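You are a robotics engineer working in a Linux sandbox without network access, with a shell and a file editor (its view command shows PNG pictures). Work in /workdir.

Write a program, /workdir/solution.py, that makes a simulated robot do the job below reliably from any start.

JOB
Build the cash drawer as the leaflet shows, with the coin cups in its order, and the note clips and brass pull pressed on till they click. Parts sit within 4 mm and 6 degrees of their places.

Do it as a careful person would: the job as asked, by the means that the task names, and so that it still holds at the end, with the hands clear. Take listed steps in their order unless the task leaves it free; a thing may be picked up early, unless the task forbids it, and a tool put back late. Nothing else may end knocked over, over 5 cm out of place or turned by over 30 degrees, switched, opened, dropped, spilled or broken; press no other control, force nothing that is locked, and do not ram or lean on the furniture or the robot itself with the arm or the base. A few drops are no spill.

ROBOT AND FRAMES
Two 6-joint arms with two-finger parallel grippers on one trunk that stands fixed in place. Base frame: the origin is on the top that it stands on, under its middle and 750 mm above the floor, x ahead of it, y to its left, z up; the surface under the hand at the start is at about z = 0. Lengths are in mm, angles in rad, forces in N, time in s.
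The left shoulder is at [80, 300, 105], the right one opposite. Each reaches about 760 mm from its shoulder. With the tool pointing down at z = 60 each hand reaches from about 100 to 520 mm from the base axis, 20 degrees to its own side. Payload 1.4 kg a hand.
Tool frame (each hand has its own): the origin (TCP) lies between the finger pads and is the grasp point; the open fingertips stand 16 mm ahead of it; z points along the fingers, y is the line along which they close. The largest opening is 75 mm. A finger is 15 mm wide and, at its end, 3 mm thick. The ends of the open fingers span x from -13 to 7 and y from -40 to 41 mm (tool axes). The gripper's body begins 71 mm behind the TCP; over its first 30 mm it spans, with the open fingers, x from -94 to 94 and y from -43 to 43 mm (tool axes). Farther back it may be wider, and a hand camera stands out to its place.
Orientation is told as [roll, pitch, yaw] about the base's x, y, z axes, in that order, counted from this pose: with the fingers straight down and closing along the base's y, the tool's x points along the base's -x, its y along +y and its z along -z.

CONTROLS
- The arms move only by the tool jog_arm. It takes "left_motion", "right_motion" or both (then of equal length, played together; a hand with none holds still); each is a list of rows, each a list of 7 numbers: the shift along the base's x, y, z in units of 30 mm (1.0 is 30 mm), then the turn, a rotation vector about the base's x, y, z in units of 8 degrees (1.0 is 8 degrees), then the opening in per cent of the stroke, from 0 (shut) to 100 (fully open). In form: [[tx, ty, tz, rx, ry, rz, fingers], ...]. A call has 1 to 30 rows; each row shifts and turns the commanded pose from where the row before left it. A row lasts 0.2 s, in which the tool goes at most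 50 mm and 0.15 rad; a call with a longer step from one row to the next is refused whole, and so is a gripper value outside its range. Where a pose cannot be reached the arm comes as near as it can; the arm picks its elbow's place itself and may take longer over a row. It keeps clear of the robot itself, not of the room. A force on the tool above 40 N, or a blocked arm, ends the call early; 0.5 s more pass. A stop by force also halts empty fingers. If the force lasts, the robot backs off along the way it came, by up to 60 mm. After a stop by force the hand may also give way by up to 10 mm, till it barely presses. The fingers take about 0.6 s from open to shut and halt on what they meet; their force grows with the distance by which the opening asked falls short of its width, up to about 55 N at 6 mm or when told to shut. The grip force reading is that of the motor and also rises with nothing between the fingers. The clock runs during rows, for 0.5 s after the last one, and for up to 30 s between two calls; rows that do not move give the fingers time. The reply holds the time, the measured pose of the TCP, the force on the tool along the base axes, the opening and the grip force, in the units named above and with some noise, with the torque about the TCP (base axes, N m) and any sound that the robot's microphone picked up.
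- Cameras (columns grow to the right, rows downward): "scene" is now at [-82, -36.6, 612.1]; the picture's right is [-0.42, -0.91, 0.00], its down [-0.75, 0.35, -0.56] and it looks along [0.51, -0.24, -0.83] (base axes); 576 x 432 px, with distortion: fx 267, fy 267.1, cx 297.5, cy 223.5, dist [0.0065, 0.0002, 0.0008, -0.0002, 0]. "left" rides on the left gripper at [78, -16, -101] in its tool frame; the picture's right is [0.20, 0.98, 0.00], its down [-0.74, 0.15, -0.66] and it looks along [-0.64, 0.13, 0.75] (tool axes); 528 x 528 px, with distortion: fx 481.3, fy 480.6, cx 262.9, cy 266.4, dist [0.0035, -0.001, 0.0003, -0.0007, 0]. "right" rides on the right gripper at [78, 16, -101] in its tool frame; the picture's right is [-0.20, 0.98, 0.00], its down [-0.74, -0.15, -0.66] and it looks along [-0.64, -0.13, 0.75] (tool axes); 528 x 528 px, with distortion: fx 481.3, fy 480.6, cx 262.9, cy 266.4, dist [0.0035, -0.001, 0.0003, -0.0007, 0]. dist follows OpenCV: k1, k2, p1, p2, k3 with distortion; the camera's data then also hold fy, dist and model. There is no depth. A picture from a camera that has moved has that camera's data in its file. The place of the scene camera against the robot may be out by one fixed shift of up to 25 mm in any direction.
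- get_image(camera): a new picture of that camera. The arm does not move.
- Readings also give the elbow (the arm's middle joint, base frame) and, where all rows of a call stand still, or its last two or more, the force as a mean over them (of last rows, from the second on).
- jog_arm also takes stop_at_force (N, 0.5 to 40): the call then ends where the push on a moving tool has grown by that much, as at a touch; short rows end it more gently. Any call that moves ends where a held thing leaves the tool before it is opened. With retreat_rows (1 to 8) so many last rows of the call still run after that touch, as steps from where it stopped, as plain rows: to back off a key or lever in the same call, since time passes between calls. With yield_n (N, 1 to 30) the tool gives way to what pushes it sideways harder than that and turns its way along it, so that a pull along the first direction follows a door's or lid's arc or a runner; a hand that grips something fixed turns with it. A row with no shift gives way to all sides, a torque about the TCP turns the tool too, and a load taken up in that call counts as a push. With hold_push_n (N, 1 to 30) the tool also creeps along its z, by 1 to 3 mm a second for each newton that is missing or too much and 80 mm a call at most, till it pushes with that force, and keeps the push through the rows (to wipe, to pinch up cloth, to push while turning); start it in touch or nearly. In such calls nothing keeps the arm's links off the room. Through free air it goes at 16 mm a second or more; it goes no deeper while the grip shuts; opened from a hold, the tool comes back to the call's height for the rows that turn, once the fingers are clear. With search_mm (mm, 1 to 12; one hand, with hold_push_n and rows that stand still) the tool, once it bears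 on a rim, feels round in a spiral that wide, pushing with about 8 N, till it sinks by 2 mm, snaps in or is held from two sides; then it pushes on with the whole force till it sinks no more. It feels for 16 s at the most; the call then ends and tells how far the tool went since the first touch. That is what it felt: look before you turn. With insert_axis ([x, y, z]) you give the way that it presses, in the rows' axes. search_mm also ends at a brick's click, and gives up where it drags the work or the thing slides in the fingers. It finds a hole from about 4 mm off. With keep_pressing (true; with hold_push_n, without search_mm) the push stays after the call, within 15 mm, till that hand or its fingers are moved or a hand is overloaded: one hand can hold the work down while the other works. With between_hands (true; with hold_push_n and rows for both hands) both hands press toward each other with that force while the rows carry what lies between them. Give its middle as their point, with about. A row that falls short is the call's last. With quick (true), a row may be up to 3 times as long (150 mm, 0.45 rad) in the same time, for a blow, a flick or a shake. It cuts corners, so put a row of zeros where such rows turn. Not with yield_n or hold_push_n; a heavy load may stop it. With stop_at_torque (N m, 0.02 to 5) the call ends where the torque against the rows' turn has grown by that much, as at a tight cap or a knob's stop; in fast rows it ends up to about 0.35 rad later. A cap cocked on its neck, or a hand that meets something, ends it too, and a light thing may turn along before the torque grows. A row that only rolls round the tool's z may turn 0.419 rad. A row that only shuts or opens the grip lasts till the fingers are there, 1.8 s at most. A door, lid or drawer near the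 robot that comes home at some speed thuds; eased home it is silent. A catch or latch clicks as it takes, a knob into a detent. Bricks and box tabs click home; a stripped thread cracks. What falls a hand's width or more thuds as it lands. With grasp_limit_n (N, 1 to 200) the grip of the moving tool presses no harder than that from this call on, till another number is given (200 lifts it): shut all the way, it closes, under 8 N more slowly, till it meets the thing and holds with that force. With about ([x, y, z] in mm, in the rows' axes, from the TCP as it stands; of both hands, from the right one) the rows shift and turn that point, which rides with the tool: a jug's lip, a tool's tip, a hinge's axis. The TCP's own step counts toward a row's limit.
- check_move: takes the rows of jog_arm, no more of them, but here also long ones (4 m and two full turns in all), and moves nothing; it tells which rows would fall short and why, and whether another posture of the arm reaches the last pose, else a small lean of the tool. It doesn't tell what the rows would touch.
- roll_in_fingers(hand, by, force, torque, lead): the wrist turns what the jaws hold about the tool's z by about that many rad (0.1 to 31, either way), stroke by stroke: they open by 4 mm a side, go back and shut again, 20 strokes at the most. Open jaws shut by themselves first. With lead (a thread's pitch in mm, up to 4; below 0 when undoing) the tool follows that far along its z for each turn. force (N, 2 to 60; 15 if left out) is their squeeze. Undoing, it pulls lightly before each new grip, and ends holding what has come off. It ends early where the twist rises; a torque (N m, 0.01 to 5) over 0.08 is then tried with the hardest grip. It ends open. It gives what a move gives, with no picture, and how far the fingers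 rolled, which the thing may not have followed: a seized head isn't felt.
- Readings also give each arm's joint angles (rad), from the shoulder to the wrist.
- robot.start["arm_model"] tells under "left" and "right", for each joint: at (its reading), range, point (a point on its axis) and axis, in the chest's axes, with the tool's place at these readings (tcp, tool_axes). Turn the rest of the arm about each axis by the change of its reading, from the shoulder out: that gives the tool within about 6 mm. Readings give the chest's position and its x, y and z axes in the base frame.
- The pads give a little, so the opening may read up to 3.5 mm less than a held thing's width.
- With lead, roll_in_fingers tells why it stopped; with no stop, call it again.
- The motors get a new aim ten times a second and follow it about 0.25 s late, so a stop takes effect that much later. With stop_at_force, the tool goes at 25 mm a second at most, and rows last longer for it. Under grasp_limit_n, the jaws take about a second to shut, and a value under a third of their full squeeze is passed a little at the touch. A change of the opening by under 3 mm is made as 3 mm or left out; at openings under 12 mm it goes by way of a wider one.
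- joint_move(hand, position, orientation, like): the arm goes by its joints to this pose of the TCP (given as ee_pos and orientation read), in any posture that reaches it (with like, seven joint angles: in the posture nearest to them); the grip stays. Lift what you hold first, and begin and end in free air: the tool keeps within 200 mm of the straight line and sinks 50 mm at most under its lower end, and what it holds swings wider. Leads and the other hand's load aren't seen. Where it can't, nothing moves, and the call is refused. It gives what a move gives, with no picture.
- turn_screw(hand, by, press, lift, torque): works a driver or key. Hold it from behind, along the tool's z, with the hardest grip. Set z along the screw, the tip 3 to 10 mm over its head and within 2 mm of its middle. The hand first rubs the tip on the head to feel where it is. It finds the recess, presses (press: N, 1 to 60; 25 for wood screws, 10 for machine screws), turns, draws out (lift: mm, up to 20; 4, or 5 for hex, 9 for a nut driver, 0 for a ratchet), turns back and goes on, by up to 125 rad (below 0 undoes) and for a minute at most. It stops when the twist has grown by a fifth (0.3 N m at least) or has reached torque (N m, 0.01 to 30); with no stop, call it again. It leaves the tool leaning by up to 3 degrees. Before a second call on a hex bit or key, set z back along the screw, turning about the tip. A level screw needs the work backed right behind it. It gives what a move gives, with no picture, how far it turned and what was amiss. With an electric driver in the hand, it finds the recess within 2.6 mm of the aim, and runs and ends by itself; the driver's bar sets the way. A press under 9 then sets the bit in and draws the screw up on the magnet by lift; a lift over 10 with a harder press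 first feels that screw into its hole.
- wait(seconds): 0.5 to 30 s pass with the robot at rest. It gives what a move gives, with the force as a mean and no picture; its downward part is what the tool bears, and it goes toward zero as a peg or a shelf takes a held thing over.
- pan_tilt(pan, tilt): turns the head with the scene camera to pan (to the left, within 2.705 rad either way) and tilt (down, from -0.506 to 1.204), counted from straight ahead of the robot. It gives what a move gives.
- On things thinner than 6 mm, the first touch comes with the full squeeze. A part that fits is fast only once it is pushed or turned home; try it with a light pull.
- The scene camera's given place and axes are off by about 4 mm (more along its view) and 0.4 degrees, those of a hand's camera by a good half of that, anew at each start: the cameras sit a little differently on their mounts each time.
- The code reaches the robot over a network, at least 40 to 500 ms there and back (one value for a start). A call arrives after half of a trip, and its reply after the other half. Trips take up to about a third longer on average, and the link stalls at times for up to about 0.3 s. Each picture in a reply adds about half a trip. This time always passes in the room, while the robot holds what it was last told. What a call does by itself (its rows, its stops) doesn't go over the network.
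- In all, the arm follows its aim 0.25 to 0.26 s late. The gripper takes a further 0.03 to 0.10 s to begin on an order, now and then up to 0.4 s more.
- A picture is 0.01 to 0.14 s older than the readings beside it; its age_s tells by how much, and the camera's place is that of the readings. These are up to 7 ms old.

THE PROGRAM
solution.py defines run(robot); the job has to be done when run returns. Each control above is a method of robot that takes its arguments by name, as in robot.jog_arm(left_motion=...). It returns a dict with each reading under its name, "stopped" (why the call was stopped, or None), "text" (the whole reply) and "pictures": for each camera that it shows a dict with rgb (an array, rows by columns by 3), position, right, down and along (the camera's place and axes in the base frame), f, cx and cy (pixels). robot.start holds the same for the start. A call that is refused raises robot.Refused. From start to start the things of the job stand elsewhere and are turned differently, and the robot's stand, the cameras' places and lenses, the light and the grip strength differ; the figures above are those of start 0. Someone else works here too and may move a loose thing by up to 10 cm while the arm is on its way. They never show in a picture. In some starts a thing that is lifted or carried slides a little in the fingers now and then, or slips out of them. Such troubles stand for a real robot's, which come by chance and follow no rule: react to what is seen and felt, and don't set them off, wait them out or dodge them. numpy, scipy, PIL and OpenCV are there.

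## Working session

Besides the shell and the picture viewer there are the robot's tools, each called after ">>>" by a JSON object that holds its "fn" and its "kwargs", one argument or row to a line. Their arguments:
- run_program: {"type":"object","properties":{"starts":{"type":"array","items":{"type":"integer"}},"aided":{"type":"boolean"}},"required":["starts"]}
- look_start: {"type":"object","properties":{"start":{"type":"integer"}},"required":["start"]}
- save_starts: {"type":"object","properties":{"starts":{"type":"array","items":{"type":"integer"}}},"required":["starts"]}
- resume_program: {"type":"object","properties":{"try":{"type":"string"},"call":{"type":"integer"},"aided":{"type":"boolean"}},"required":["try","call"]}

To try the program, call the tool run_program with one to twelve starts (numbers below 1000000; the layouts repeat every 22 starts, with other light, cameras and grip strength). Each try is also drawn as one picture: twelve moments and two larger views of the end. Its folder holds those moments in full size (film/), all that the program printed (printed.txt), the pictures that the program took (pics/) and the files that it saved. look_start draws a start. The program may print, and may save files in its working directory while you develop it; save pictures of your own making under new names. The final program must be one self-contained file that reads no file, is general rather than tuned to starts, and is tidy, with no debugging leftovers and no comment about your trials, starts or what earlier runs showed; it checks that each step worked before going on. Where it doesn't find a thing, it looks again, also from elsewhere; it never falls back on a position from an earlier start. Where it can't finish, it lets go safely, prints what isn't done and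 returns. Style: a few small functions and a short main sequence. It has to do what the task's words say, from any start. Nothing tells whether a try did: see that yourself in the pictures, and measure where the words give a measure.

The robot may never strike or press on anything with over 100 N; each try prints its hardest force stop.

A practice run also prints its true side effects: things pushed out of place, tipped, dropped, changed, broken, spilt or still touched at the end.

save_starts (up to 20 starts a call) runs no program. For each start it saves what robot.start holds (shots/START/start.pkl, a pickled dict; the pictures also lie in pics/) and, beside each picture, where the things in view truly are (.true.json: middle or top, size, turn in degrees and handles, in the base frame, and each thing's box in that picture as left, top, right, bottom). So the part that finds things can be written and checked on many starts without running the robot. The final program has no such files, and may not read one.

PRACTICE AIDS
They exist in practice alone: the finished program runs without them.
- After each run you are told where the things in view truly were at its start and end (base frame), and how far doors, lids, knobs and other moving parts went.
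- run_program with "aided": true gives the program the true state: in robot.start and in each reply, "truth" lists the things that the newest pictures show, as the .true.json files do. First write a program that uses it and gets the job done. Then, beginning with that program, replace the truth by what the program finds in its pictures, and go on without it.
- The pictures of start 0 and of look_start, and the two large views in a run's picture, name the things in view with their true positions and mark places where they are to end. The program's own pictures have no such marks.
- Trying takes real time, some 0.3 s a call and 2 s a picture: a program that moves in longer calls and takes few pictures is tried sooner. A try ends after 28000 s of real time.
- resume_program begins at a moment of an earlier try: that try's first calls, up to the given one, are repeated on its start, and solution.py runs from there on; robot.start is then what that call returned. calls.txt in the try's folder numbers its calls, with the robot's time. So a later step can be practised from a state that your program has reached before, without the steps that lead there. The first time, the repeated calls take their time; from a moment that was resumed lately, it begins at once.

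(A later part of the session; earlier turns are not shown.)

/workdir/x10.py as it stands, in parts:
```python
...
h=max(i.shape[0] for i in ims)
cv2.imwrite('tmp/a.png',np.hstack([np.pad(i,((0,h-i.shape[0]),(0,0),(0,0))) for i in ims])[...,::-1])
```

>>> {"fn": "run_program", "kwargs": {
  "starts": [30,36,40,33,24,28,23,25,4,34]
}}

```text
start 30: the program ran to its end; ended at 2181 s after 1129 calls; force stops 0; side effects: none; picture: runs/035_start30/film.png
truly, at the start (base frame, mm): notched cross rail middle [346.0, -510.0, 23.0], turned -90.0 degrees; drawer divider middle [270.0, -510.0, 29.0], turned -90.0 degrees; drawer divider middle [308.0, -510.0, 29.0], turned -90.0 degrees; grooved back board middle [388.0, -510.0, 32.0], turned -90.0 degrees; oak drawer front middle [440.0, -510.0, 41.0], turned -90.0 degrees; coin cup middle [245.0, 202.0, 27.0], turned -26.0 degrees; coin cup middle [67.0, -90.0, 27.0], turned 28.0 degrees; coin cup middle [292.0, 47.0, 27.0], turned -84.0 degrees; coin cup middle [190.0, 51.0, 27.0], turned -116.0 degrees; coin cup middle [318.0, 121.0, 27.0], turned 10.0 degrees; coin cup middle [160.0, -40.0, 27.0], turned 150.0 degrees; note clip middle [135.0, 160.0, 13.0], turned 156.0 degrees; note clip middle [426.0, 150.0, 34.0], turned -90.0 degrees; note clip middle [426.0, 100.0, 34.0], turned -90.0 degrees; brass edge pull middle [409.0, 43.0, 23.0], turned -90.0 degrees; yellow plug middle [331.0, 330.0, 7.0], turned -90.0 degrees
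truly, at the end (base frame, mm): notched cross rail middle [297.0, -165.0, 25.0], turned -90.0 degrees; drawer divider middle [333.0, -211.0, 31.0], turned 0.0 degrees; drawer divider middle [333.0, -119.0, 31.0], turned 0.0 degrees; grooved back board middle [432.0, -165.0, 34.0], turned -90.0 degrees; oak drawer front middle [226.0, -165.0, 42.0], turned -90.0 degrees; coin cup middle [265.0, -52.0, 35.0], turned -90.0 degrees; coin cup middle [266.0, -94.0, 35.0], turned -90.0 degrees; coin cup middle [266.0, -145.0, 35.0], turned -90.0 degrees; coin cup middle [264.0, -187.0, 35.0], turned -90.0 degrees; coin cup middle [265.0, -237.0, 35.0], turned -91.0 degrees; coin cup middle [266.0, -279.0, 35.0], turned -90.0 degrees; note clip middle [393.0, -257.0, 44.0], turned -90.0 degrees; note clip middle [393.0, -73.0, 44.0], turned -89.0 degrees; note clip middle [393.0, -164.0, 44.0], turned -91.0 degrees; brass edge pull middle [219.0, -165.0, 65.0], turned -90.0 degrees; blue lead middle [238.0, 455.0, 3.0]
The cash drawer is built.
END t=2181 calls=1129 real=3216 cpu=293

start 36: the program ran to its end; ended at 2625 s after 1188 calls; force stops 0; side effects: none; picture: runs/035_start36/film.png
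truly, at the start (base frame, mm): notched cross rail middle [346.0, -560.0, 23.0], turned -90.0 degrees; drawer divider middle [270.0, -560.0, 29.0], turned -90.0 degrees; drawer divider middle [308.0, -560.0, 29.0], turned -90.0 degrees; grooved back board middle [388.0, -560.0, 32.0], turned -90.0 degrees; oak drawer front middle [440.0, -560.0, 41.0], turned -90.0 degrees; coin cup middle [96.0, 94.0, 27.0], turned 99.0 degrees; coin cup middle [107.0, -14.0, 27.0], turned -43.0 degrees; coin cup middle [321.0, -9.0, 27.0], turned -89.0 degrees; coin cup middle [293.0, 146.0, 27.0], turned 99.0 degrees; coin cup middle [123.0, -176.0, 27.0], turned 33.0 degrees; coin cup middle [197.0, 16.0, 27.0], turned -78.0 degrees; note clip middle [426.0, 150.0, 34.0], turned -90.0 degrees; note clip middle [421.0, 30.0, 13.0], turned 23.0 degrees; note clip middle [303.0, 62.0, 13.0], turned 107.0 degrees; brass edge pull middle [363.0, 223.0, 14.0], turned 53.0 degrees; yellow plug middle [331.0, 280.0, 7.0], turned -90.0 degrees
truly, at the end (base frame, mm): notched cross rail middle [297.0, -214.0, 25.0], turned -90.0 degrees; drawer divider middle [333.0, -260.0, 31.0], turned -1.0 degrees; drawer divider middle [333.0, -169.0, 31.0], turned -1.0 degrees; grooved back board middle [432.0, -215.0, 34.0], turned -90.0 degrees; oak drawer front middle [226.0, -214.0, 42.0], turned -90.0 degrees; coin cup middle [267.0, -100.0, 35.0], turned -90.0 degrees; coin cup middle [267.0, -144.0, 35.0], turned -91.0 degrees; coin cup middle [266.0, -194.0, 35.0], turned -91.0 degrees; coin cup middle [265.0, -235.0, 35.0], turned -91.0 degrees; coin cup middle [266.0, -283.0, 35.0], turned -91.0 degrees; coin cup middle [266.0, -328.0, 35.0], turned -91.0 degrees; note clip middle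 [394.0, -123.0, 44.0], turned -91.0 degrees; note clip middle [393.0, -307.0, 44.0], turned -91.0 degrees; note clip middle [393.0, -215.0, 44.0], turned -91.0 degrees; brass edge pull middle [219.0, -214.0, 65.0], turned -91.0 degrees; blue lead middle [238.0, 405.0, 3.0]
The cash drawer is built.
END t=2624 calls=1188 real=3531 cpu=435

start 40: the program ran to its end; ended at 13673 s after 4294 calls; force stops 0; side effects: none; picture: runs/035_start40/film.png
truly, at the start (base frame, mm): notched cross rail middle [346.0, -560.0, 23.0], turned -90.0 degrees; drawer divider middle [270.0, -560.0, 29.0], turned -90.0 degrees; drawer divider middle [308.0, -560.0, 29.0], turned -90.0 degrees; grooved back board middle [388.0, -560.0, 32.0], turned -90.0 degrees; oak drawer front middle [440.0, -560.0, 41.0], turned -90.0 degrees; coin cup middle [312.0, 105.0, 27.0], turned -48.0 degrees; coin cup middle [157.0, 166.0, 27.0], turned -93.0 degrees; coin cup middle [336.0, -12.0, 27.0], turned -93.0 degrees; coin cup middle [159.0, -307.0, 27.0], turned -127.0 degrees; coin cup middle [256.0, 8.0, 27.0], turned 179.0 degrees; coin cup middle [94.0, 46.0, 27.0], turned -166.0 degrees; note clip middle [398.0, 50.0, 13.0], turned 94.0 degrees; note clip middle [438.0, 145.0, 35.0], turned -38.0 degrees; note clip middle [112.0, -131.0, 13.0], turned 172.0 degrees; brass edge pull middle [409.0, -7.0, 23.0], turned -90.0 degrees; yellow plug middle [331.0, 280.0, 7.0], turned -90.0 degrees
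truly, at the end (base frame, mm): notched cross rail middle [296.0, -214.0, 25.0], turned -90.0 degrees; drawer divider middle [223.0, -563.0, 3.0], turned -90.0 degrees; drawer divider middle [332.0, -168.0, 31.0], turned 0.0 degrees; grooved back board middle [432.0, -214.0, 34.0], turned -90.0 degrees; oak drawer front middle [440.0, -560.0, 41.0], turned -90.0 degrees; coin cup middle [312.0, 105.0, 27.0], turned -48.0 degrees; coin cup middle [157.0, 166.0, 27.0], turned -93.0 degrees; coin cup middle [336.0, -12.0, 27.0], turned -93.0 degrees; coin cup middle [159.0, -307.0, 27.0], turned -127.0 degrees; coin cup middle [256.0, 8.0, 27.0], turned 179.0 degrees; coin cup middle [94.0, 46.0, 27.0], turned -166.0 degrees; note clip middle [398.0, 50.0, 13.0], turned 94.0 degrees; note clip middle [438.0, 145.0, 35.0], turned -38.0 degrees; note clip middle [112.0, -131.0, 13.0], turned 172.0 degrees; brass edge pull middle [409.0, -7.0, 23.0], turned -90.0 degrees; blue lead middle [238.0, 405.0, 3.0]
Not fitted: divider, oak front, red cup, green cup, blue cup, yellow cup, black cup, white cup, note clip, note clip, note clip, brass pull
END t=13673 calls=4294 real=13714 cpu=3552

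start 33: the program ran to its end; ended at 1541 s after 802 calls; force stops 0; side effects: none; picture: runs/035_start33/film.png
truly, at the start (base frame, mm): notched cross rail middle [346.0, -560.0, 23.0], turned -90.0 degrees; drawer divider middle [270.0, -560.0, 29.0], turned -90.0 degrees; drawer divider middle [308.0, -560.0, 29.0], turned -90.0 degrees; grooved back board middle [388.0, -560.0, 32.0], turned -90.0 degrees; oak drawer front middle [440.0, -560.0, 41.0], turned -90.0 degrees; coin cup middle [332.0, 127.0, 27.0], turned -116.0 degrees; coin cup middle [231.0, -8.0, 27.0], turned -26.0 degrees; coin cup middle [165.0, -136.0, 27.0], turned 60.0 degrees; coin cup middle [32.0, -95.0, 27.0], turned 46.0 degrees; coin cup middle [126.0, 3.0, 27.0], turned -119.0 degrees; coin cup middle [325.0, 7.0, 27.0], turned -107.0 degrees; note clip middle [442.0, 164.0, 33.0], turned -11.0 degrees; note clip middle [205.0, 108.0, 13.0], turned 151.0 degrees; note clip middle [426.0, 50.0, 34.0], turned -90.0 degrees; brass edge pull middle [409.0, -7.0, 23.0], turned -90.0 degrees; yellow plug middle [331.0, 280.0, 7.0], turned -90.0 degrees
truly, at the end (base frame, mm): notched cross rail middle [298.0, -215.0, 25.0], turned -90.0 degrees; drawer divider middle [334.0, -261.0, 31.0], turned 0.0 degrees; drawer divider middle [333.0, -169.0, 31.0], turned 0.0 degrees; grooved back board middle [432.0, -215.0, 34.0], turned -90.0 degrees; oak drawer front middle [226.0, -216.0, 42.0], turned -90.0 degrees; coin cup middle [266.0, -102.0, 35.0], turned -90.0 degrees; coin cup middle [266.0, -145.0, 35.0], turned -90.0 degrees; coin cup middle [267.0, -192.0, 35.0], turned -90.0 degrees; coin cup middle [267.0, -237.0, 35.0], turned -90.0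 degrees; coin cup middle [265.0, -285.0, 35.0], turned -90.0 degrees; coin cup middle [267.0, -329.0, 35.0], turned -90.0 degrees; note clip middle [394.0, -307.0, 44.0], turned -90.0 degrees; note clip middle [393.0, -214.0, 44.0], turned -90.0 degrees; note clip middle [393.0, -122.0, 44.0], turned -90.0 degrees; brass edge pull middle [219.0, -216.0, 65.0], turned -89.0 degrees; blue lead middle [238.0, 405.0, 3.0]
The cash drawer is built.
END t=1541 calls=802 real=1970 cpu=245

start 24: the program ran to its end; ended at 2879 s after 1271 calls; force stops 0; side effects: none; picture: runs/035_start24/film.png
truly, at the start (base frame, mm): notched cross rail middle [296.0, -510.0, 23.0], turned -90.0 degrees; drawer divider middle [220.0, -510.0, 29.0], turned -90.0 degrees; drawer divider middle [258.0, -510.0, 29.0], turned -90.0 degrees; grooved back board middle [338.0, -510.0, 32.0], turned -90.0 degrees; oak drawer front middle [390.0, -510.0, 41.0], turned -90.0 degrees; coin cup middle [114.0, 41.0, 27.0], turned 51.0 degrees; coin cup middle [181.0, 185.0, 27.0], turned 17.0 degrees; coin cup middle [-13.0, 106.0, 27.0], turned -19.0 degrees; coin cup middle [69.0, -122.0, 27.0], turned -69.0 degrees; coin cup middle [282.0, 151.0, 27.0], turned -31.0 degrees; coin cup middle [240.0, 68.0, 27.0], turned -87.0 degrees; note clip middle [376.0, 200.0, 34.0], turned -90.0 degrees; note clip middle [376.0, 150.0, 34.0], turned -90.0 degrees; note clip middle [349.0, 34.0, 13.0], turned 72.0 degrees; brass edge pull middle [287.0, 258.0, 9.0], turned 177.0 degrees; yellow plug middle [290.0, 330.0, 7.0], turned -93.0 degrees
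truly, at the end (base frame, mm): notched cross rail middle [247.0, -165.0, 25.0], turned -90.0 degrees; drawer divider middle [284.0, -211.0, 31.0], turned 1.0 degrees; drawer divider middle [283.0, -118.0, 31.0], turned 0.0 degrees; grooved back board middle [383.0, -164.0, 34.0], turned -90.0 degrees; oak drawer front middle [177.0, -165.0, 42.0], turned -90.0 degrees; coin cup middle [216.0, -51.0, 35.0], turned -90.0 degrees; coin cup middle [216.0, -93.0, 35.0], turned -91.0 degrees; coin cup middle [216.0, -142.0, 35.0], turned -90.0 degrees; coin cup middle [216.0, -187.0, 35.0], turned -90.0 degrees; coin cup middle [216.0, -236.0, 35.0], turned -90.0 degrees; coin cup middle [217.0, -279.0, 35.0], turned -90.0 degrees; note clip middle [343.0, -164.0, 44.0], turned -90.0 degrees; note clip middle [343.0, -72.0, 44.0], turned -90.0 degrees; note clip middle [344.0, -256.0, 44.0], turned -90.0 degrees; brass edge pull middle [170.0, -165.0, 65.0], turned -89.0 degrees; blue lead middle [188.0, 455.0, 3.0]
The cash drawer is built.
END t=2878 calls=1271 real=4360 cpu=410

start 28: the program ran to its end; ended at 2097 s after 1133 calls; force stops 0; side effects: none; picture: runs/035_start28/film.png
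truly, at the start (base frame, mm): notched cross rail middle [346.0, -460.0, 23.0], turned -90.0 degrees; drawer divider middle [270.0, -460.0, 29.0], turned -90.0 degrees; drawer divider middle [308.0, -460.0, 29.0], turned -90.0 degrees; grooved back board middle [388.0, -460.0, 32.0], turned -90.0 degrees; oak drawer front middle [440.0, -460.0, 41.0], turned -90.0 degrees; coin cup middle [329.0, 237.0, 27.0], turned -95.0 degrees; coin cup middle [121.0, -117.0, 27.0], turned 5.0 degrees; coin cup middle [191.0, -136.0, 27.0], turned -175.0 degrees; coin cup middle [190.0, 246.0, 27.0], turned -63.0 degrees; coin cup middle [147.0, 73.0, 27.0], turned 141.0 degrees; coin cup middle [64.0, 143.0, 27.0], turned 180.0 degrees; note clip middle [239.0, 135.0, 13.0], turned -179.0 degrees; note clip middle [426.0, 200.0, 34.0], turned -90.0 degrees; note clip middle [426.0, 150.0, 34.0], turned -90.0 degrees; brass edge pull middle [409.0, 93.0, 23.0], turned -90.0 degrees; yellow plug middle [331.0, 300.0, 7.0], turned -90.0 degrees
truly, at the end (base frame, mm): notched cross rail middle [297.0, -115.0, 25.0], turned -90.0 degrees; drawer divider middle [332.0, -161.0, 31.0], turned 1.0 degrees; drawer divider middle [332.0, -69.0, 31.0], turned 1.0 degrees; grooved back board middle [431.0, -114.0, 34.0], turned -90.0 degrees; oak drawer front middle [225.0, -115.0, 42.0], turned -90.0 degrees; coin cup middle [263.0, -1.0, 35.0], turned -90.0 degrees; coin cup middle [265.0, -43.0, 35.0], turned -90.0 degrees; coin cup middle [265.0, -95.0, 35.0], turned -90.0 degrees; coin cup middle [265.0, -138.0, 35.0], turned -90.0 degrees; coin cup middle [265.0, -186.0, 35.0], turned -90.0 degrees; coin cup middle [264.0, -228.0, 35.0], turned -90.0 degrees; note clip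 middle [392.0, -206.0, 44.0], turned -90.0 degrees; note clip middle [392.0, -115.0, 44.0], turned -90.0 degrees; note clip middle [392.0, -22.0, 44.0], turned -90.0 degrees; brass edge pull middle [218.0, -115.0, 65.0], turned -90.0 degrees; blue lead middle [238.0, 505.0, 3.0]
The cash drawer is built.
END t=2097 calls=1133 real=3168 cpu=307

start 23: the program ran to its end; ended at 2592 s after 1273 calls; force stops 0; side effects: none; picture: runs/035_start23/film.png
truly, at the start (base frame, mm): notched cross rail middle [346.0, -560.0, 23.0], turned -90.0 degrees; drawer divider middle [270.0, -560.0, 29.0], turned -90.0 degrees; drawer divider middle [308.0, -560.0, 29.0], turned -90.0 degrees; grooved back board middle [388.0, -560.0, 32.0], turned -90.0 degrees; oak drawer front middle [141.0, -439.0, 35.0], turned 95.0 degrees; coin cup middle [311.0, 138.0, 27.0], turned 168.0 degrees; coin cup middle [173.0, -68.0, 27.0], turned 92.0 degrees; coin cup middle [107.0, 131.0, 27.0], turned -140.0 degrees; coin cup middle [144.0, -199.0, 27.0], turned 61.0 degrees; coin cup middle [225.0, 77.0, 27.0], turned -93.0 degrees; coin cup middle [88.0, -64.0, 27.0], turned 94.0 degrees; note clip middle [426.0, 150.0, 34.0], turned -90.0 degrees; note clip middle [426.0, 100.0, 34.0], turned -90.0 degrees; note clip middle [330.0, -7.0, 13.0], turned 86.0 degrees; brass edge pull middle [238.0, 161.0, 9.0], turned 0.0 degrees; yellow plug middle [331.0, 280.0, 7.0], turned -90.0 degrees
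truly, at the end (base frame, mm): notched cross rail middle [297.0, -214.0, 25.0], turned -90.0 degrees; drawer divider middle [333.0, -260.0, 31.0], turned -1.0 degrees; drawer divider middle [333.0, -168.0, 31.0], turned 0.0 degrees; grooved back board middle [432.0, -215.0, 34.0], turned -90.0 degrees; oak drawer front middle [226.0, -215.0, 42.0], turned -90.0 degrees; coin cup middle [266.0, -101.0, 35.0], turned -90.0 degrees; coin cup middle [266.0, -144.0, 35.0], turned -90.0 degrees; coin cup middle [265.0, -194.0, 35.0], turned -90.0 degrees; coin cup middle [266.0, -235.0, 35.0], turned -90.0 degrees; coin cup middle [264.0, -285.0, 35.0], turned -90.0 degrees; coin cup middle [264.0, -329.0, 35.0], turned -90.0 degrees; note clip middle [393.0, -123.0, 44.0], turned -90.0 degrees; note clip middle [393.0, -216.0, 44.0], turned -89.0 degrees; note clip middle [362.0, -307.0, 21.0], turned -90.0 degrees; brass edge pull middle [238.0, 161.0, 9.0], turned 0.0 degrees; blue lead middle [238.0, 405.0, 3.0]
Not fitted: note clip, brass pull
END t=2592 calls=1273 real=3667 cpu=487

start 25: the program ran to its end; ended at 1760 s after 753 calls; force stops 0; side effects: none; picture: runs/035_start25/film.png
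truly, at the start (base frame, mm): notched cross rail middle [346.0, -360.0, 23.0], turned -90.0 degrees; drawer divider middle [270.0, -360.0, 29.0], turned -90.0 degrees; drawer divider middle [308.0, -360.0, 29.0], turned -90.0 degrees; grooved back board middle [388.0, -360.0, 32.0], turned -90.0 degrees; oak drawer front middle [440.0, -360.0, 41.0], turned -90.0 degrees; coin cup middle [323.0, 330.0, 27.0], turned -13.0 degrees; coin cup middle [138.0, 175.0, 27.0], turned 38.0 degrees; coin cup middle [110.0, -30.0, 27.0], turned -17.0 degrees; coin cup middle [201.0, 259.0, 27.0], turned -103.0 degrees; coin cup middle [455.0, 172.0, 27.0], turned 77.0 degrees; coin cup middle [295.0, 215.0, 27.0], turned -43.0 degrees; note clip middle [426.0, 350.0, 34.0], turned -90.0 degrees; note clip middle [426.0, 300.0, 34.0], turned -90.0 degrees; note clip middle [426.0, 250.0, 34.0], turned -90.0 degrees; brass edge pull middle [180.0, 91.0, 9.0], turned 29.0 degrees; yellow plug middle [331.0, 400.0, 7.0], turned -90.0 degrees
truly, at the end (base frame, mm): notched cross rail middle [162.0, -257.0, 17.0], turned 111.0 degrees; drawer divider middle [270.0, -360.0, 29.0], turned -90.0 degrees; drawer divider middle [308.0, -360.0, 29.0], turned -90.0 degrees; grooved back board middle [432.0, -16.0, 34.0], turned -90.0 degrees; oak drawer front middle [440.0, -360.0, 41.0], turned -90.0 degrees; coin cup middle [323.0, 330.0, 27.0], turned -13.0 degrees; coin cup middle [138.0, 175.0, 27.0], turned 38.0 degrees; coin cup middle [110.0, -30.0, 27.0], turned -17.0 degrees; coin cup middle [201.0, 259.0, 27.0], turned -103.0 degrees; coin cup middle [455.0, 172.0, 27.0], turned 77.0 degrees; coin cup middle [295.0, 215.0, 27.0], turned -43.0 degrees; note clip middle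 [426.0, 350.0, 34.0], turned -90.0 degrees; note clip middle [426.0, 300.0, 34.0], turned -90.0 degrees; note clip middle [426.0, 250.0, 34.0], turned -90.0 degrees; brass edge pull middle [180.0, 91.0, 9.0], turned 29.0 degrees; blue lead middle [238.0, 605.0, 3.0]
Not fitted: cross rail, divider, divider, oak front, red cup, green cup, blue cup, yellow cup, black cup, white cup, note clip, note clip, note clip, brass pull
END t=1760 calls=753 real=1776 cpu=188

start 4: the program ran to its end; ended at 2467 s after 1219 calls; force stops 0; side effects: none; picture: runs/035_start4/film.png
truly, at the start (base frame, mm): notched cross rail middle [346.0, -360.0, 23.0], turned -90.0 degrees; drawer divider middle [270.0, -360.0, 29.0], turned -90.0 degrees; drawer divider middle [308.0, -360.0, 29.0], turned -90.0 degrees; grooved back board middle [388.0, -360.0, 32.0], turned -90.0 degrees; oak drawer front middle [440.0, -360.0, 41.0], turned -90.0 degrees; coin cup middle [174.0, 155.0, 27.0], turned 152.0 degrees; coin cup middle [232.0, 242.0, 27.0], turned -35.0 degrees; coin cup middle [368.0, 186.0, 27.0], turned 22.0 degrees; coin cup middle [157.0, 255.0, 27.0], turned 13.0 degrees; coin cup middle [120.0, -37.0, 27.0], turned -75.0 degrees; coin cup middle [152.0, -136.0, 27.0], turned 120.0 degrees; note clip middle [426.0, 350.0, 34.0], turned -90.0 degrees; note clip middle [426.0, 300.0, 34.0], turned -90.0 degrees; note clip middle [426.0, 250.0, 34.0], turned -90.0 degrees; brass edge pull middle [330.0, 257.0, 9.0], turned 165.0 degrees; yellow plug middle [331.0, 400.0, 7.0], turned -90.0 degrees
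truly, at the end (base frame, mm): notched cross rail middle [297.0, -15.0, 25.0], turned -90.0 degrees; drawer divider middle [333.0, -61.0, 31.0], turned 0.0 degrees; drawer divider middle [334.0, 31.0, 31.0], turned 0.0 degrees; grooved back board middle [432.0, -16.0, 34.0], turned -90.0 degrees; oak drawer front middle [226.0, -14.0, 42.0], turned -90.0 degrees; coin cup middle [266.0, 100.0, 35.0], turned -90.0 degrees; coin cup middle [266.0, 58.0, 35.0], turned -90.0 degrees; coin cup middle [266.0, 7.0, 35.0], turned -90.0 degrees; coin cup middle [266.0, -36.0, 35.0], turned -91.0 degrees; coin cup middle [264.0, -86.0, 35.0], turned -91.0 degrees; coin cup middle [266.0, -129.0, 35.0], turned -90.0 degrees; note clip middle [393.0, 76.0, 44.0], turned -90.0 degrees; note clip middle [393.0, -16.0, 44.0], turned -89.0 degrees; note clip middle [393.0, -107.0, 44.0], turned -90.0 degrees; brass edge pull middle [219.0, -14.0, 65.0], turned -90.0 degrees; blue lead middle [238.0, 605.0, 3.0]
The cash drawer is built.
END t=2467 calls=1219 real=3713 cpu=303

start 34: the program ran to its end; ended at 10702 s after 3681 calls; force stops 0; side effects: none; picture: runs/035_start34/film.png
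truly, at the start (base frame, mm): notched cross rail middle [346.0, -610.0, 23.0], turned -90.0 degrees; drawer divider middle [270.0, -610.0, 29.0], turned -90.0 degrees; drawer divider middle [308.0, -610.0, 29.0], turned -90.0 degrees; grooved back board middle [388.0, -610.0, 32.0], turned -90.0 degrees; oak drawer front middle [440.0, -610.0, 41.0], turned -90.0 degrees; coin cup middle [244.0, 57.0, 27.0], turned -100.0 degrees; coin cup middle [156.0, -45.0, 27.0], turned 170.0 degrees; coin cup middle [257.0, -37.0, 27.0], turned 142.0 degrees; coin cup middle [172.0, -168.0, 27.0], turned 108.0 degrees; coin cup middle [68.0, 85.0, 27.0], turned -143.0 degrees; coin cup middle [141.0, 114.0, 27.0], turned -5.0 degrees; note clip middle [426.0, 100.0, 34.0], turned -90.0 degrees; note clip middle [426.0, 50.0, 34.0], turned -90.0 degrees; note clip middle [426.0, 0.0, 34.0], turned -90.0 degrees; brass edge pull middle [457.0, -68.0, 9.0], turned -148.0 degrees; cash drawer case middle [339.0, -265.0, 30.0], turned -90.0 degrees
truly, at the end (base frame, mm): notched cross rail middle [298.0, -263.0, 25.0], turned -90.0 degrees; drawer divider middle [270.0, -610.0, 29.0], turned -90.0 degrees; drawer divider middle [319.0, -445.0, 10.0], turned 1.0 degrees; grooved back board middle [433.0, -263.0, 34.0], turned -90.0 degrees; oak drawer front middle [440.0, -610.0, 41.0], turned -90.0 degrees; coin cup middle [244.0, 57.0, 27.0], turned -100.0 degrees; coin cup middle [156.0, -45.0, 27.0], turned 170.0 degrees; coin cup middle [257.0, -37.0, 27.0], turned 142.0 degrees; coin cup middle [172.0, -168.0, 27.0], turned 108.0 degrees; coin cup middle [68.0, 85.0, 27.0], turned -143.0 degrees; coin cup middle [141.0, 114.0, 27.0], turned -5.0 degrees; note clip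 middle [426.0, 100.0, 34.0], turned -90.0 degrees; note clip middle [426.0, 50.0, 34.0], turned -90.0 degrees; note clip middle [426.0, 0.0, 34.0], turned -90.0 degrees; brass edge pull middle [457.0, -68.0, 9.0], turned -148.0 degrees; blue lead middle [238.0, 355.0, 3.0]
Not fitted: divider, divider, oak front, red cup, green cup, blue cup, yellow cup, black cup, white cup, note clip, note clip, note clip, brass pull
END t=10702 calls=3681 real=12217 cpu=2560
```

```bash
cd /workdir; sort -k2 -n -r tmp/mon.txt | head -3; for s in 30 36 40 33 24 28 23 25 4 34; do echo "== $s"; grep -v "^ \|^$\|^[A-Z][A-Z]\|^locate\|^find" runs/035_start$s/log.txt | cut -c1-110 | uniq -c | head -24; done
```

```text
== 30
      1 The cash drawer is built.
== 36
      1 note clip: the hands cannot meet
      1 note clip: it does not show in the hand
      1 note clip: the hands cannot meet
      1 note clip: it does not show in the hand
      1 The cash drawer is built.
== 40
      1 divider: the right arm was stopped: stopped in row 4 (right hand): the held thing left the tool; the commanded
      1 divider: the fingers shut to 0.0 mm
     36 divider: it is nowhere to be seen
      1 Stopped: the divider cannot be fitted
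      1 Not fitted: divider, oak front, red cup, green cup, blue cup, yellow cup, black cup, white cup, note clip, not
== 33
      1 The cash drawer is built.
== 24
      1 note clip: it does not show in the hand
      1 note clip: the left arm was held back
      1 The cash drawer is built.
== 28
      1 The cash drawer is built.
== 23
      2 green cup: the hand does not get to it
      1 green cup: the right arm was held back
      1 green cup: the hand does not get to it
      2 green cup: the left arm was held back
      1 note clip: the hands cannot meet
     14 note clip: no grasp gets at it
      1 Stopped: the note clip cannot be fitted
      1 Not fitted: note clip, brass pull
== 25
      2 cross rail: it does not go in
     20 cross rail: the right arm was held back
      1 Stopped: the cross rail cannot be fitted
      1 Not fitted: cross rail, divider, divider, oak front, red cup, green cup, blue cup, yellow cup, black cup, whit
== 4
      1 green cup: the fingers shut to 44.1 mm
      1 The cash drawer is built.
== 34
      1 divider: it does not go in
      1 divider: the right arm was held back
      1 divider: it does not go in
      3 divider: it is nowhere to be seen
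      1 divider: no grasp gets at it
     23 divider: it is nowhere to be seen
      2 divider: no grasp gets at it
      1 divider: it is nowhere to be seen
      2 divider: no grasp gets at it
      1 Stopped: the divider cannot be fitted
      1 Not fitted: divider, divider, oak front, red cup, green cup, blue cup, yellow cup, black cup, white cup, note sort: cannot read: tmp/mon.txt: No such file or directory
```

```bash
cd /workdir && grep -v "^  fit\|^$" runs/035_start25/log.txt | awk '/LEG cross rail/{c++} c==1' | cut -c1-150 | head -120
```

```text
LEG cross rail  right grasp 14 tilt 8 skew 0 -> home tilt 8 1s
 hold [286] width 5.0 (0.9 0.4 -0.3 | -0.04 -0.02 -0.18)
   in hand [288] (-0.2 -0.1 1.1 | -0.28 -0.51 -0.08) off (46.5 -343.9 24.0 | 0.45 0.29 0.15)
   in hand [291] (-0.3 -0.1 1.4 | -0.28 -0.91 -0.19) off (0.5 -0.0 71.9 | 0.17 -0.11 0.48)
   in hand [293] (-0.4 -0.1 1.0 | -0.32 -2.39 -0.35) off (0.7 1.1 62.0 | 1.87 -0.22 0.13)
   in hand [297] (-0.5 -0.1 0.7 | -0.37 -3.10 -0.49) off (-0.2 -1.1 49.6 | 0.63 0.19 0.11)
   step [297] [0. 0.] top 51.1 (-0.2 -1.1 49.6 | 0.63 0.19 0.11) F 2 2 2
   in hand [299] (-0.6 -0.1 0.8 | -0.41 -3.42 -0.56) off (-0.7 -1.0 44.1 | 0.17 -0.20 0.01)
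   step [299] [0. 0.] top 44.6 (-0.7 -1.0 44.1 | 0.17 -0.20 0.01) F -0 -1 2
   in hand [301] (-0.9 -0.1 0.9 | -0.45 -3.20 -0.56) off (-0.7 -1.0 41.8 | -0.17 -0.35 0.11)
   step [301] [0. 0.] top 42.3 (-0.7 -1.0 41.8 | -0.17 -0.35 0.11) F 0 1 5
   slide [302] [2.5 0. ] -> [-0.13 -1.3  40.55] F -5 -2 2
   in hand [304] (-2.1 -0.1 0.4 | -0.50 -1.27 -0.64) off (-0.7 -0.6 36.0 | -2.03 -0.30 0.28)
   step [304] [-0.13 -1.3 ] top 40.9 (-0.7 -0.6 36.0 | -2.03 -0.30 0.28) F 4 8 4
   slide [305] [-2.5  0. ] -> [-2.48 -0.12 39.36] F 6 4 5
   in hand [307] (-1.7 -0.1 -0.0 | -0.56 0.88 -0.75) off (-0.6 -1.7 35.7 | -2.65 -0.84 0.20)
   step [307] [-2.48 -0.12] top 42.1 (-0.6 -1.7 35.7 | -2.65 -0.84 0.20) F 3 8 4
   slide [308] [-1.2  2.5] -> [-2.36  0.38 39.63] F -3 -6 2
   in hand [310] (-2.1 -0.1 -0.1 | -0.59 2.90 -0.72) off (-0.6 -1.6 35.8 | -2.67 -0.95 0.37)
   step [310] [-2.36  0.38] top 42.3 (-0.6 -1.6 35.8 | -2.67 -0.95 0.37) F 4 7 4
   slide [311] [-1.2 -2.5] -> [-1.36 -4.37 40.55] F 3 5 3
   in hand [313] (-2.7 -0.1 -0.2 | -0.64 5.03 -0.74) off (0.0 -4.3 37.4 | -2.00 -1.01 0.20)
   step [313] [-1.36 -4.37] top 42.3 (0.0 -4.3 37.4 | -2.00 -1.01 0.20) F 3 7 5
   slide [314] [ 0.4 -2.5] -> [-0.3  -3.58 40.01] F -3 -3 1
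   in hand [316] (-3.2 -0.1 -0.1 | -0.68 7.72 -0.68) off (0.3 -4.1 36.3 | -2.47 -0.50 0.15)
   step [316] [-0.3  -3.58] top 42.4 (0.3 -4.1 36.3 | -2.47 -0.50 0.15) F 4 6 5
   slide [317] [0.4 2.5] -> [-2.15 -2.03 38.93] F -4 -5 0
   in hand [319] (-3.4 -0.1 -0.4 | -0.71 10.42 -0.69) off (0.1 -4.1 35.5 | -3.34 -0.61 0.18)
   step [319] [-2.15 -2.03] top 43.6 (0.1 -4.1 35.5 | -3.34 -0.61 0.18) F 4 7 4
   slide [320] [2.5 1.4] -> [-1.01 -3.11 40.53] F -4 -4 0
   in hand [322] (-3.8 -0.1 -0.6 | -0.79 13.24 -0.70) off (0.4 -5.2 37.2 | -2.92 -0.61 0.12)
   step [322] [-1.01 -3.11] top 44.3 (0.4 -5.2 37.2 | -2.92 -0.61 0.12) F 3 8 4
   slide [323] [-3.   1.4] -> [-2.39 -3.94 42.21] F -2 -4 0
   in hand [325] (-4.1 -0.1 -0.8 | -0.85 15.42 -0.72) off (0.3 -6.0 39.2 | -2.26 -0.97 0.09)
   step [325] [-2.39 -3.94] top 44.8 (0.3 -6.0 39.2 | -2.26 -0.97 0.09) F 3 6 4
   slide [326] [-3.  -1.4] -> [-1.96 -4.77 43.79] F -1 -3 4
   in hand [328] (-5.1 -0.1 -0.7 | -0.82 17.41 -0.60) off (1.6 -5.7 41.7 | -2.22 -0.94 -0.57)
   step [328] [-1.96 -4.77] top 47.1 (1.6 -5.7 41.7 | -2.22 -0.94 -0.57) F 4 5 3
   WORKED to 47.1 [328] (1.6 -5.7 41.7 | -2.22 -0.94 -0.57)
cross rail: it does not go in
RECOVER [328] [('left', 75.1, False), ('right', 5.0, True)]
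   in hand [332] (-4.7 -0.2 -0.6 | -0.72 18.30 -0.43) off (-121.8 -207.4 15.4 | -1.50 0.14 6.39)
locate cross rail [342]
LOCATED cross rail [347] (176.5 -216.4 17.1 | 0.03 0.21 5.92)
```

```bash
cd /workdir && cat > ms.py <<'EOF'
import sys,cv2,numpy as np
run=sys.argv[1]; ns=sys.argv[2:]; ims=[]
for n in ns:
    im=cv2.imread('runs/%s/o%04d.jpg'%(run,int(n)))
    if im is None: print('no',n); continue
    im=cv2.copyMakeBorder(im,0,528-im.shape[0],0,576-im.shape[1],0); cv2.putText(im,n,(3,16),0,.6,(0,255,255),2); ims.append(im)
c=min(3,len(ims)); ims+=[ims[0]*0]*(-len(ims)%c)
cv2.imwrite('tmp/a.png',cv2.vconcat([cv2.hconcat(ims[i:i+c]) for i in range(0,len(ims),c)]))
EOF
python ms.py 035_start25 291 293 297 301 307 322; grep "^  fit" runs/035_start25/log.txt | awk '$2>=288 && $2<=310' | cut -c1-170
```

```text
  fit 288 cam 1.4mm 0.24deg 0.5s jig 0.73/10, case 0.56/21, rack 0.75/60, divider 0.80/91, divider 0.80/60, oak fro 0.72/28, green c 0.30/2, brass p 0.74/11
  fit 288 cam 0.0mm 0.00deg 0.1s cross r 0.78/69 d1.0/0.6
  fit 291 cam 1.3mm 0.66deg 0.5s jig 0.81/38, case 0.79/83, clip ho 0.65/5, back bo 0.78/57 d1.0/0.0, green c 0.69/33, blue cu 0.53/5, yellow  0.49/8, brass p 0.76/29
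  fit 291 cam 0.0mm 0.00deg 0.1s cross r 0.77/66
  fit 293 cam 0.7mm 0.27deg 0.3s jig 0.81/46, case 0.81/83, clip ho 0.40/2, back bo 0.77/53, green c 0.70/34, blue cu 0.58/1, yellow  0.62/1, brass p 0.77/26
  fit 293 cam 0.0mm 0.00deg 0.2s cross r 0.76/66 d0.5/1.5
  fit 297 cam 0.9mm 0.19deg 0.3s jig 0.81/51, case 0.80/82, back bo 0.83/43, green c 0.69/29, brass p 0.81/25
  fit 297 cam 0.0mm 0.00deg 0.2s cross r 0.78/66 d0.3/0.7
  fit 299 cam 0.3mm 0.09deg 0.3s jig 0.81/52, case 0.80/82, back bo 0.81/43, green c 0.62/25, brass p 0.71/23
  fit 299 cam 0.0mm 0.00deg 0.3s cross r 0.79/66
  fit 301 cam 0.7mm 0.14deg 0.2s jig 0.82/52, case 0.79/84, back bo 0.79/42, green c 0.61/24, brass p 0.79/21
  fit 301 cam 0.0mm 0.00deg 0.3s cross r 0.75/66
  fit 304 cam 0.3mm 0.16deg 0.3s jig 0.81/54, case 0.77/83, back bo 0.80/35, green c 0.55/22, brass p 0.70/20
  fit 304 cam 0.0mm 0.00deg 0.3s cross r 0.75/69 d1.1/1.9
  fit 307 cam 0.2mm 0.17deg 0.2s jig 0.83/52, case 0.76/82, back bo 0.78/39, green c 0.66/23, brass p 0.67/20
  fit 307 cam 0.0mm 0.00deg 0.3s cross r 0.71/71 d0.8/2.1
  fit 310 cam 0.3mm 0.23deg 0.4s jig 0.81/51, case 0.78/86, back bo 0.78/37, green c 0.71/23, brass p 0.70/21
  fit 310 cam 0.0mm 0.00deg 0.1s cross r 0.75/71 d0.2/2.0
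```

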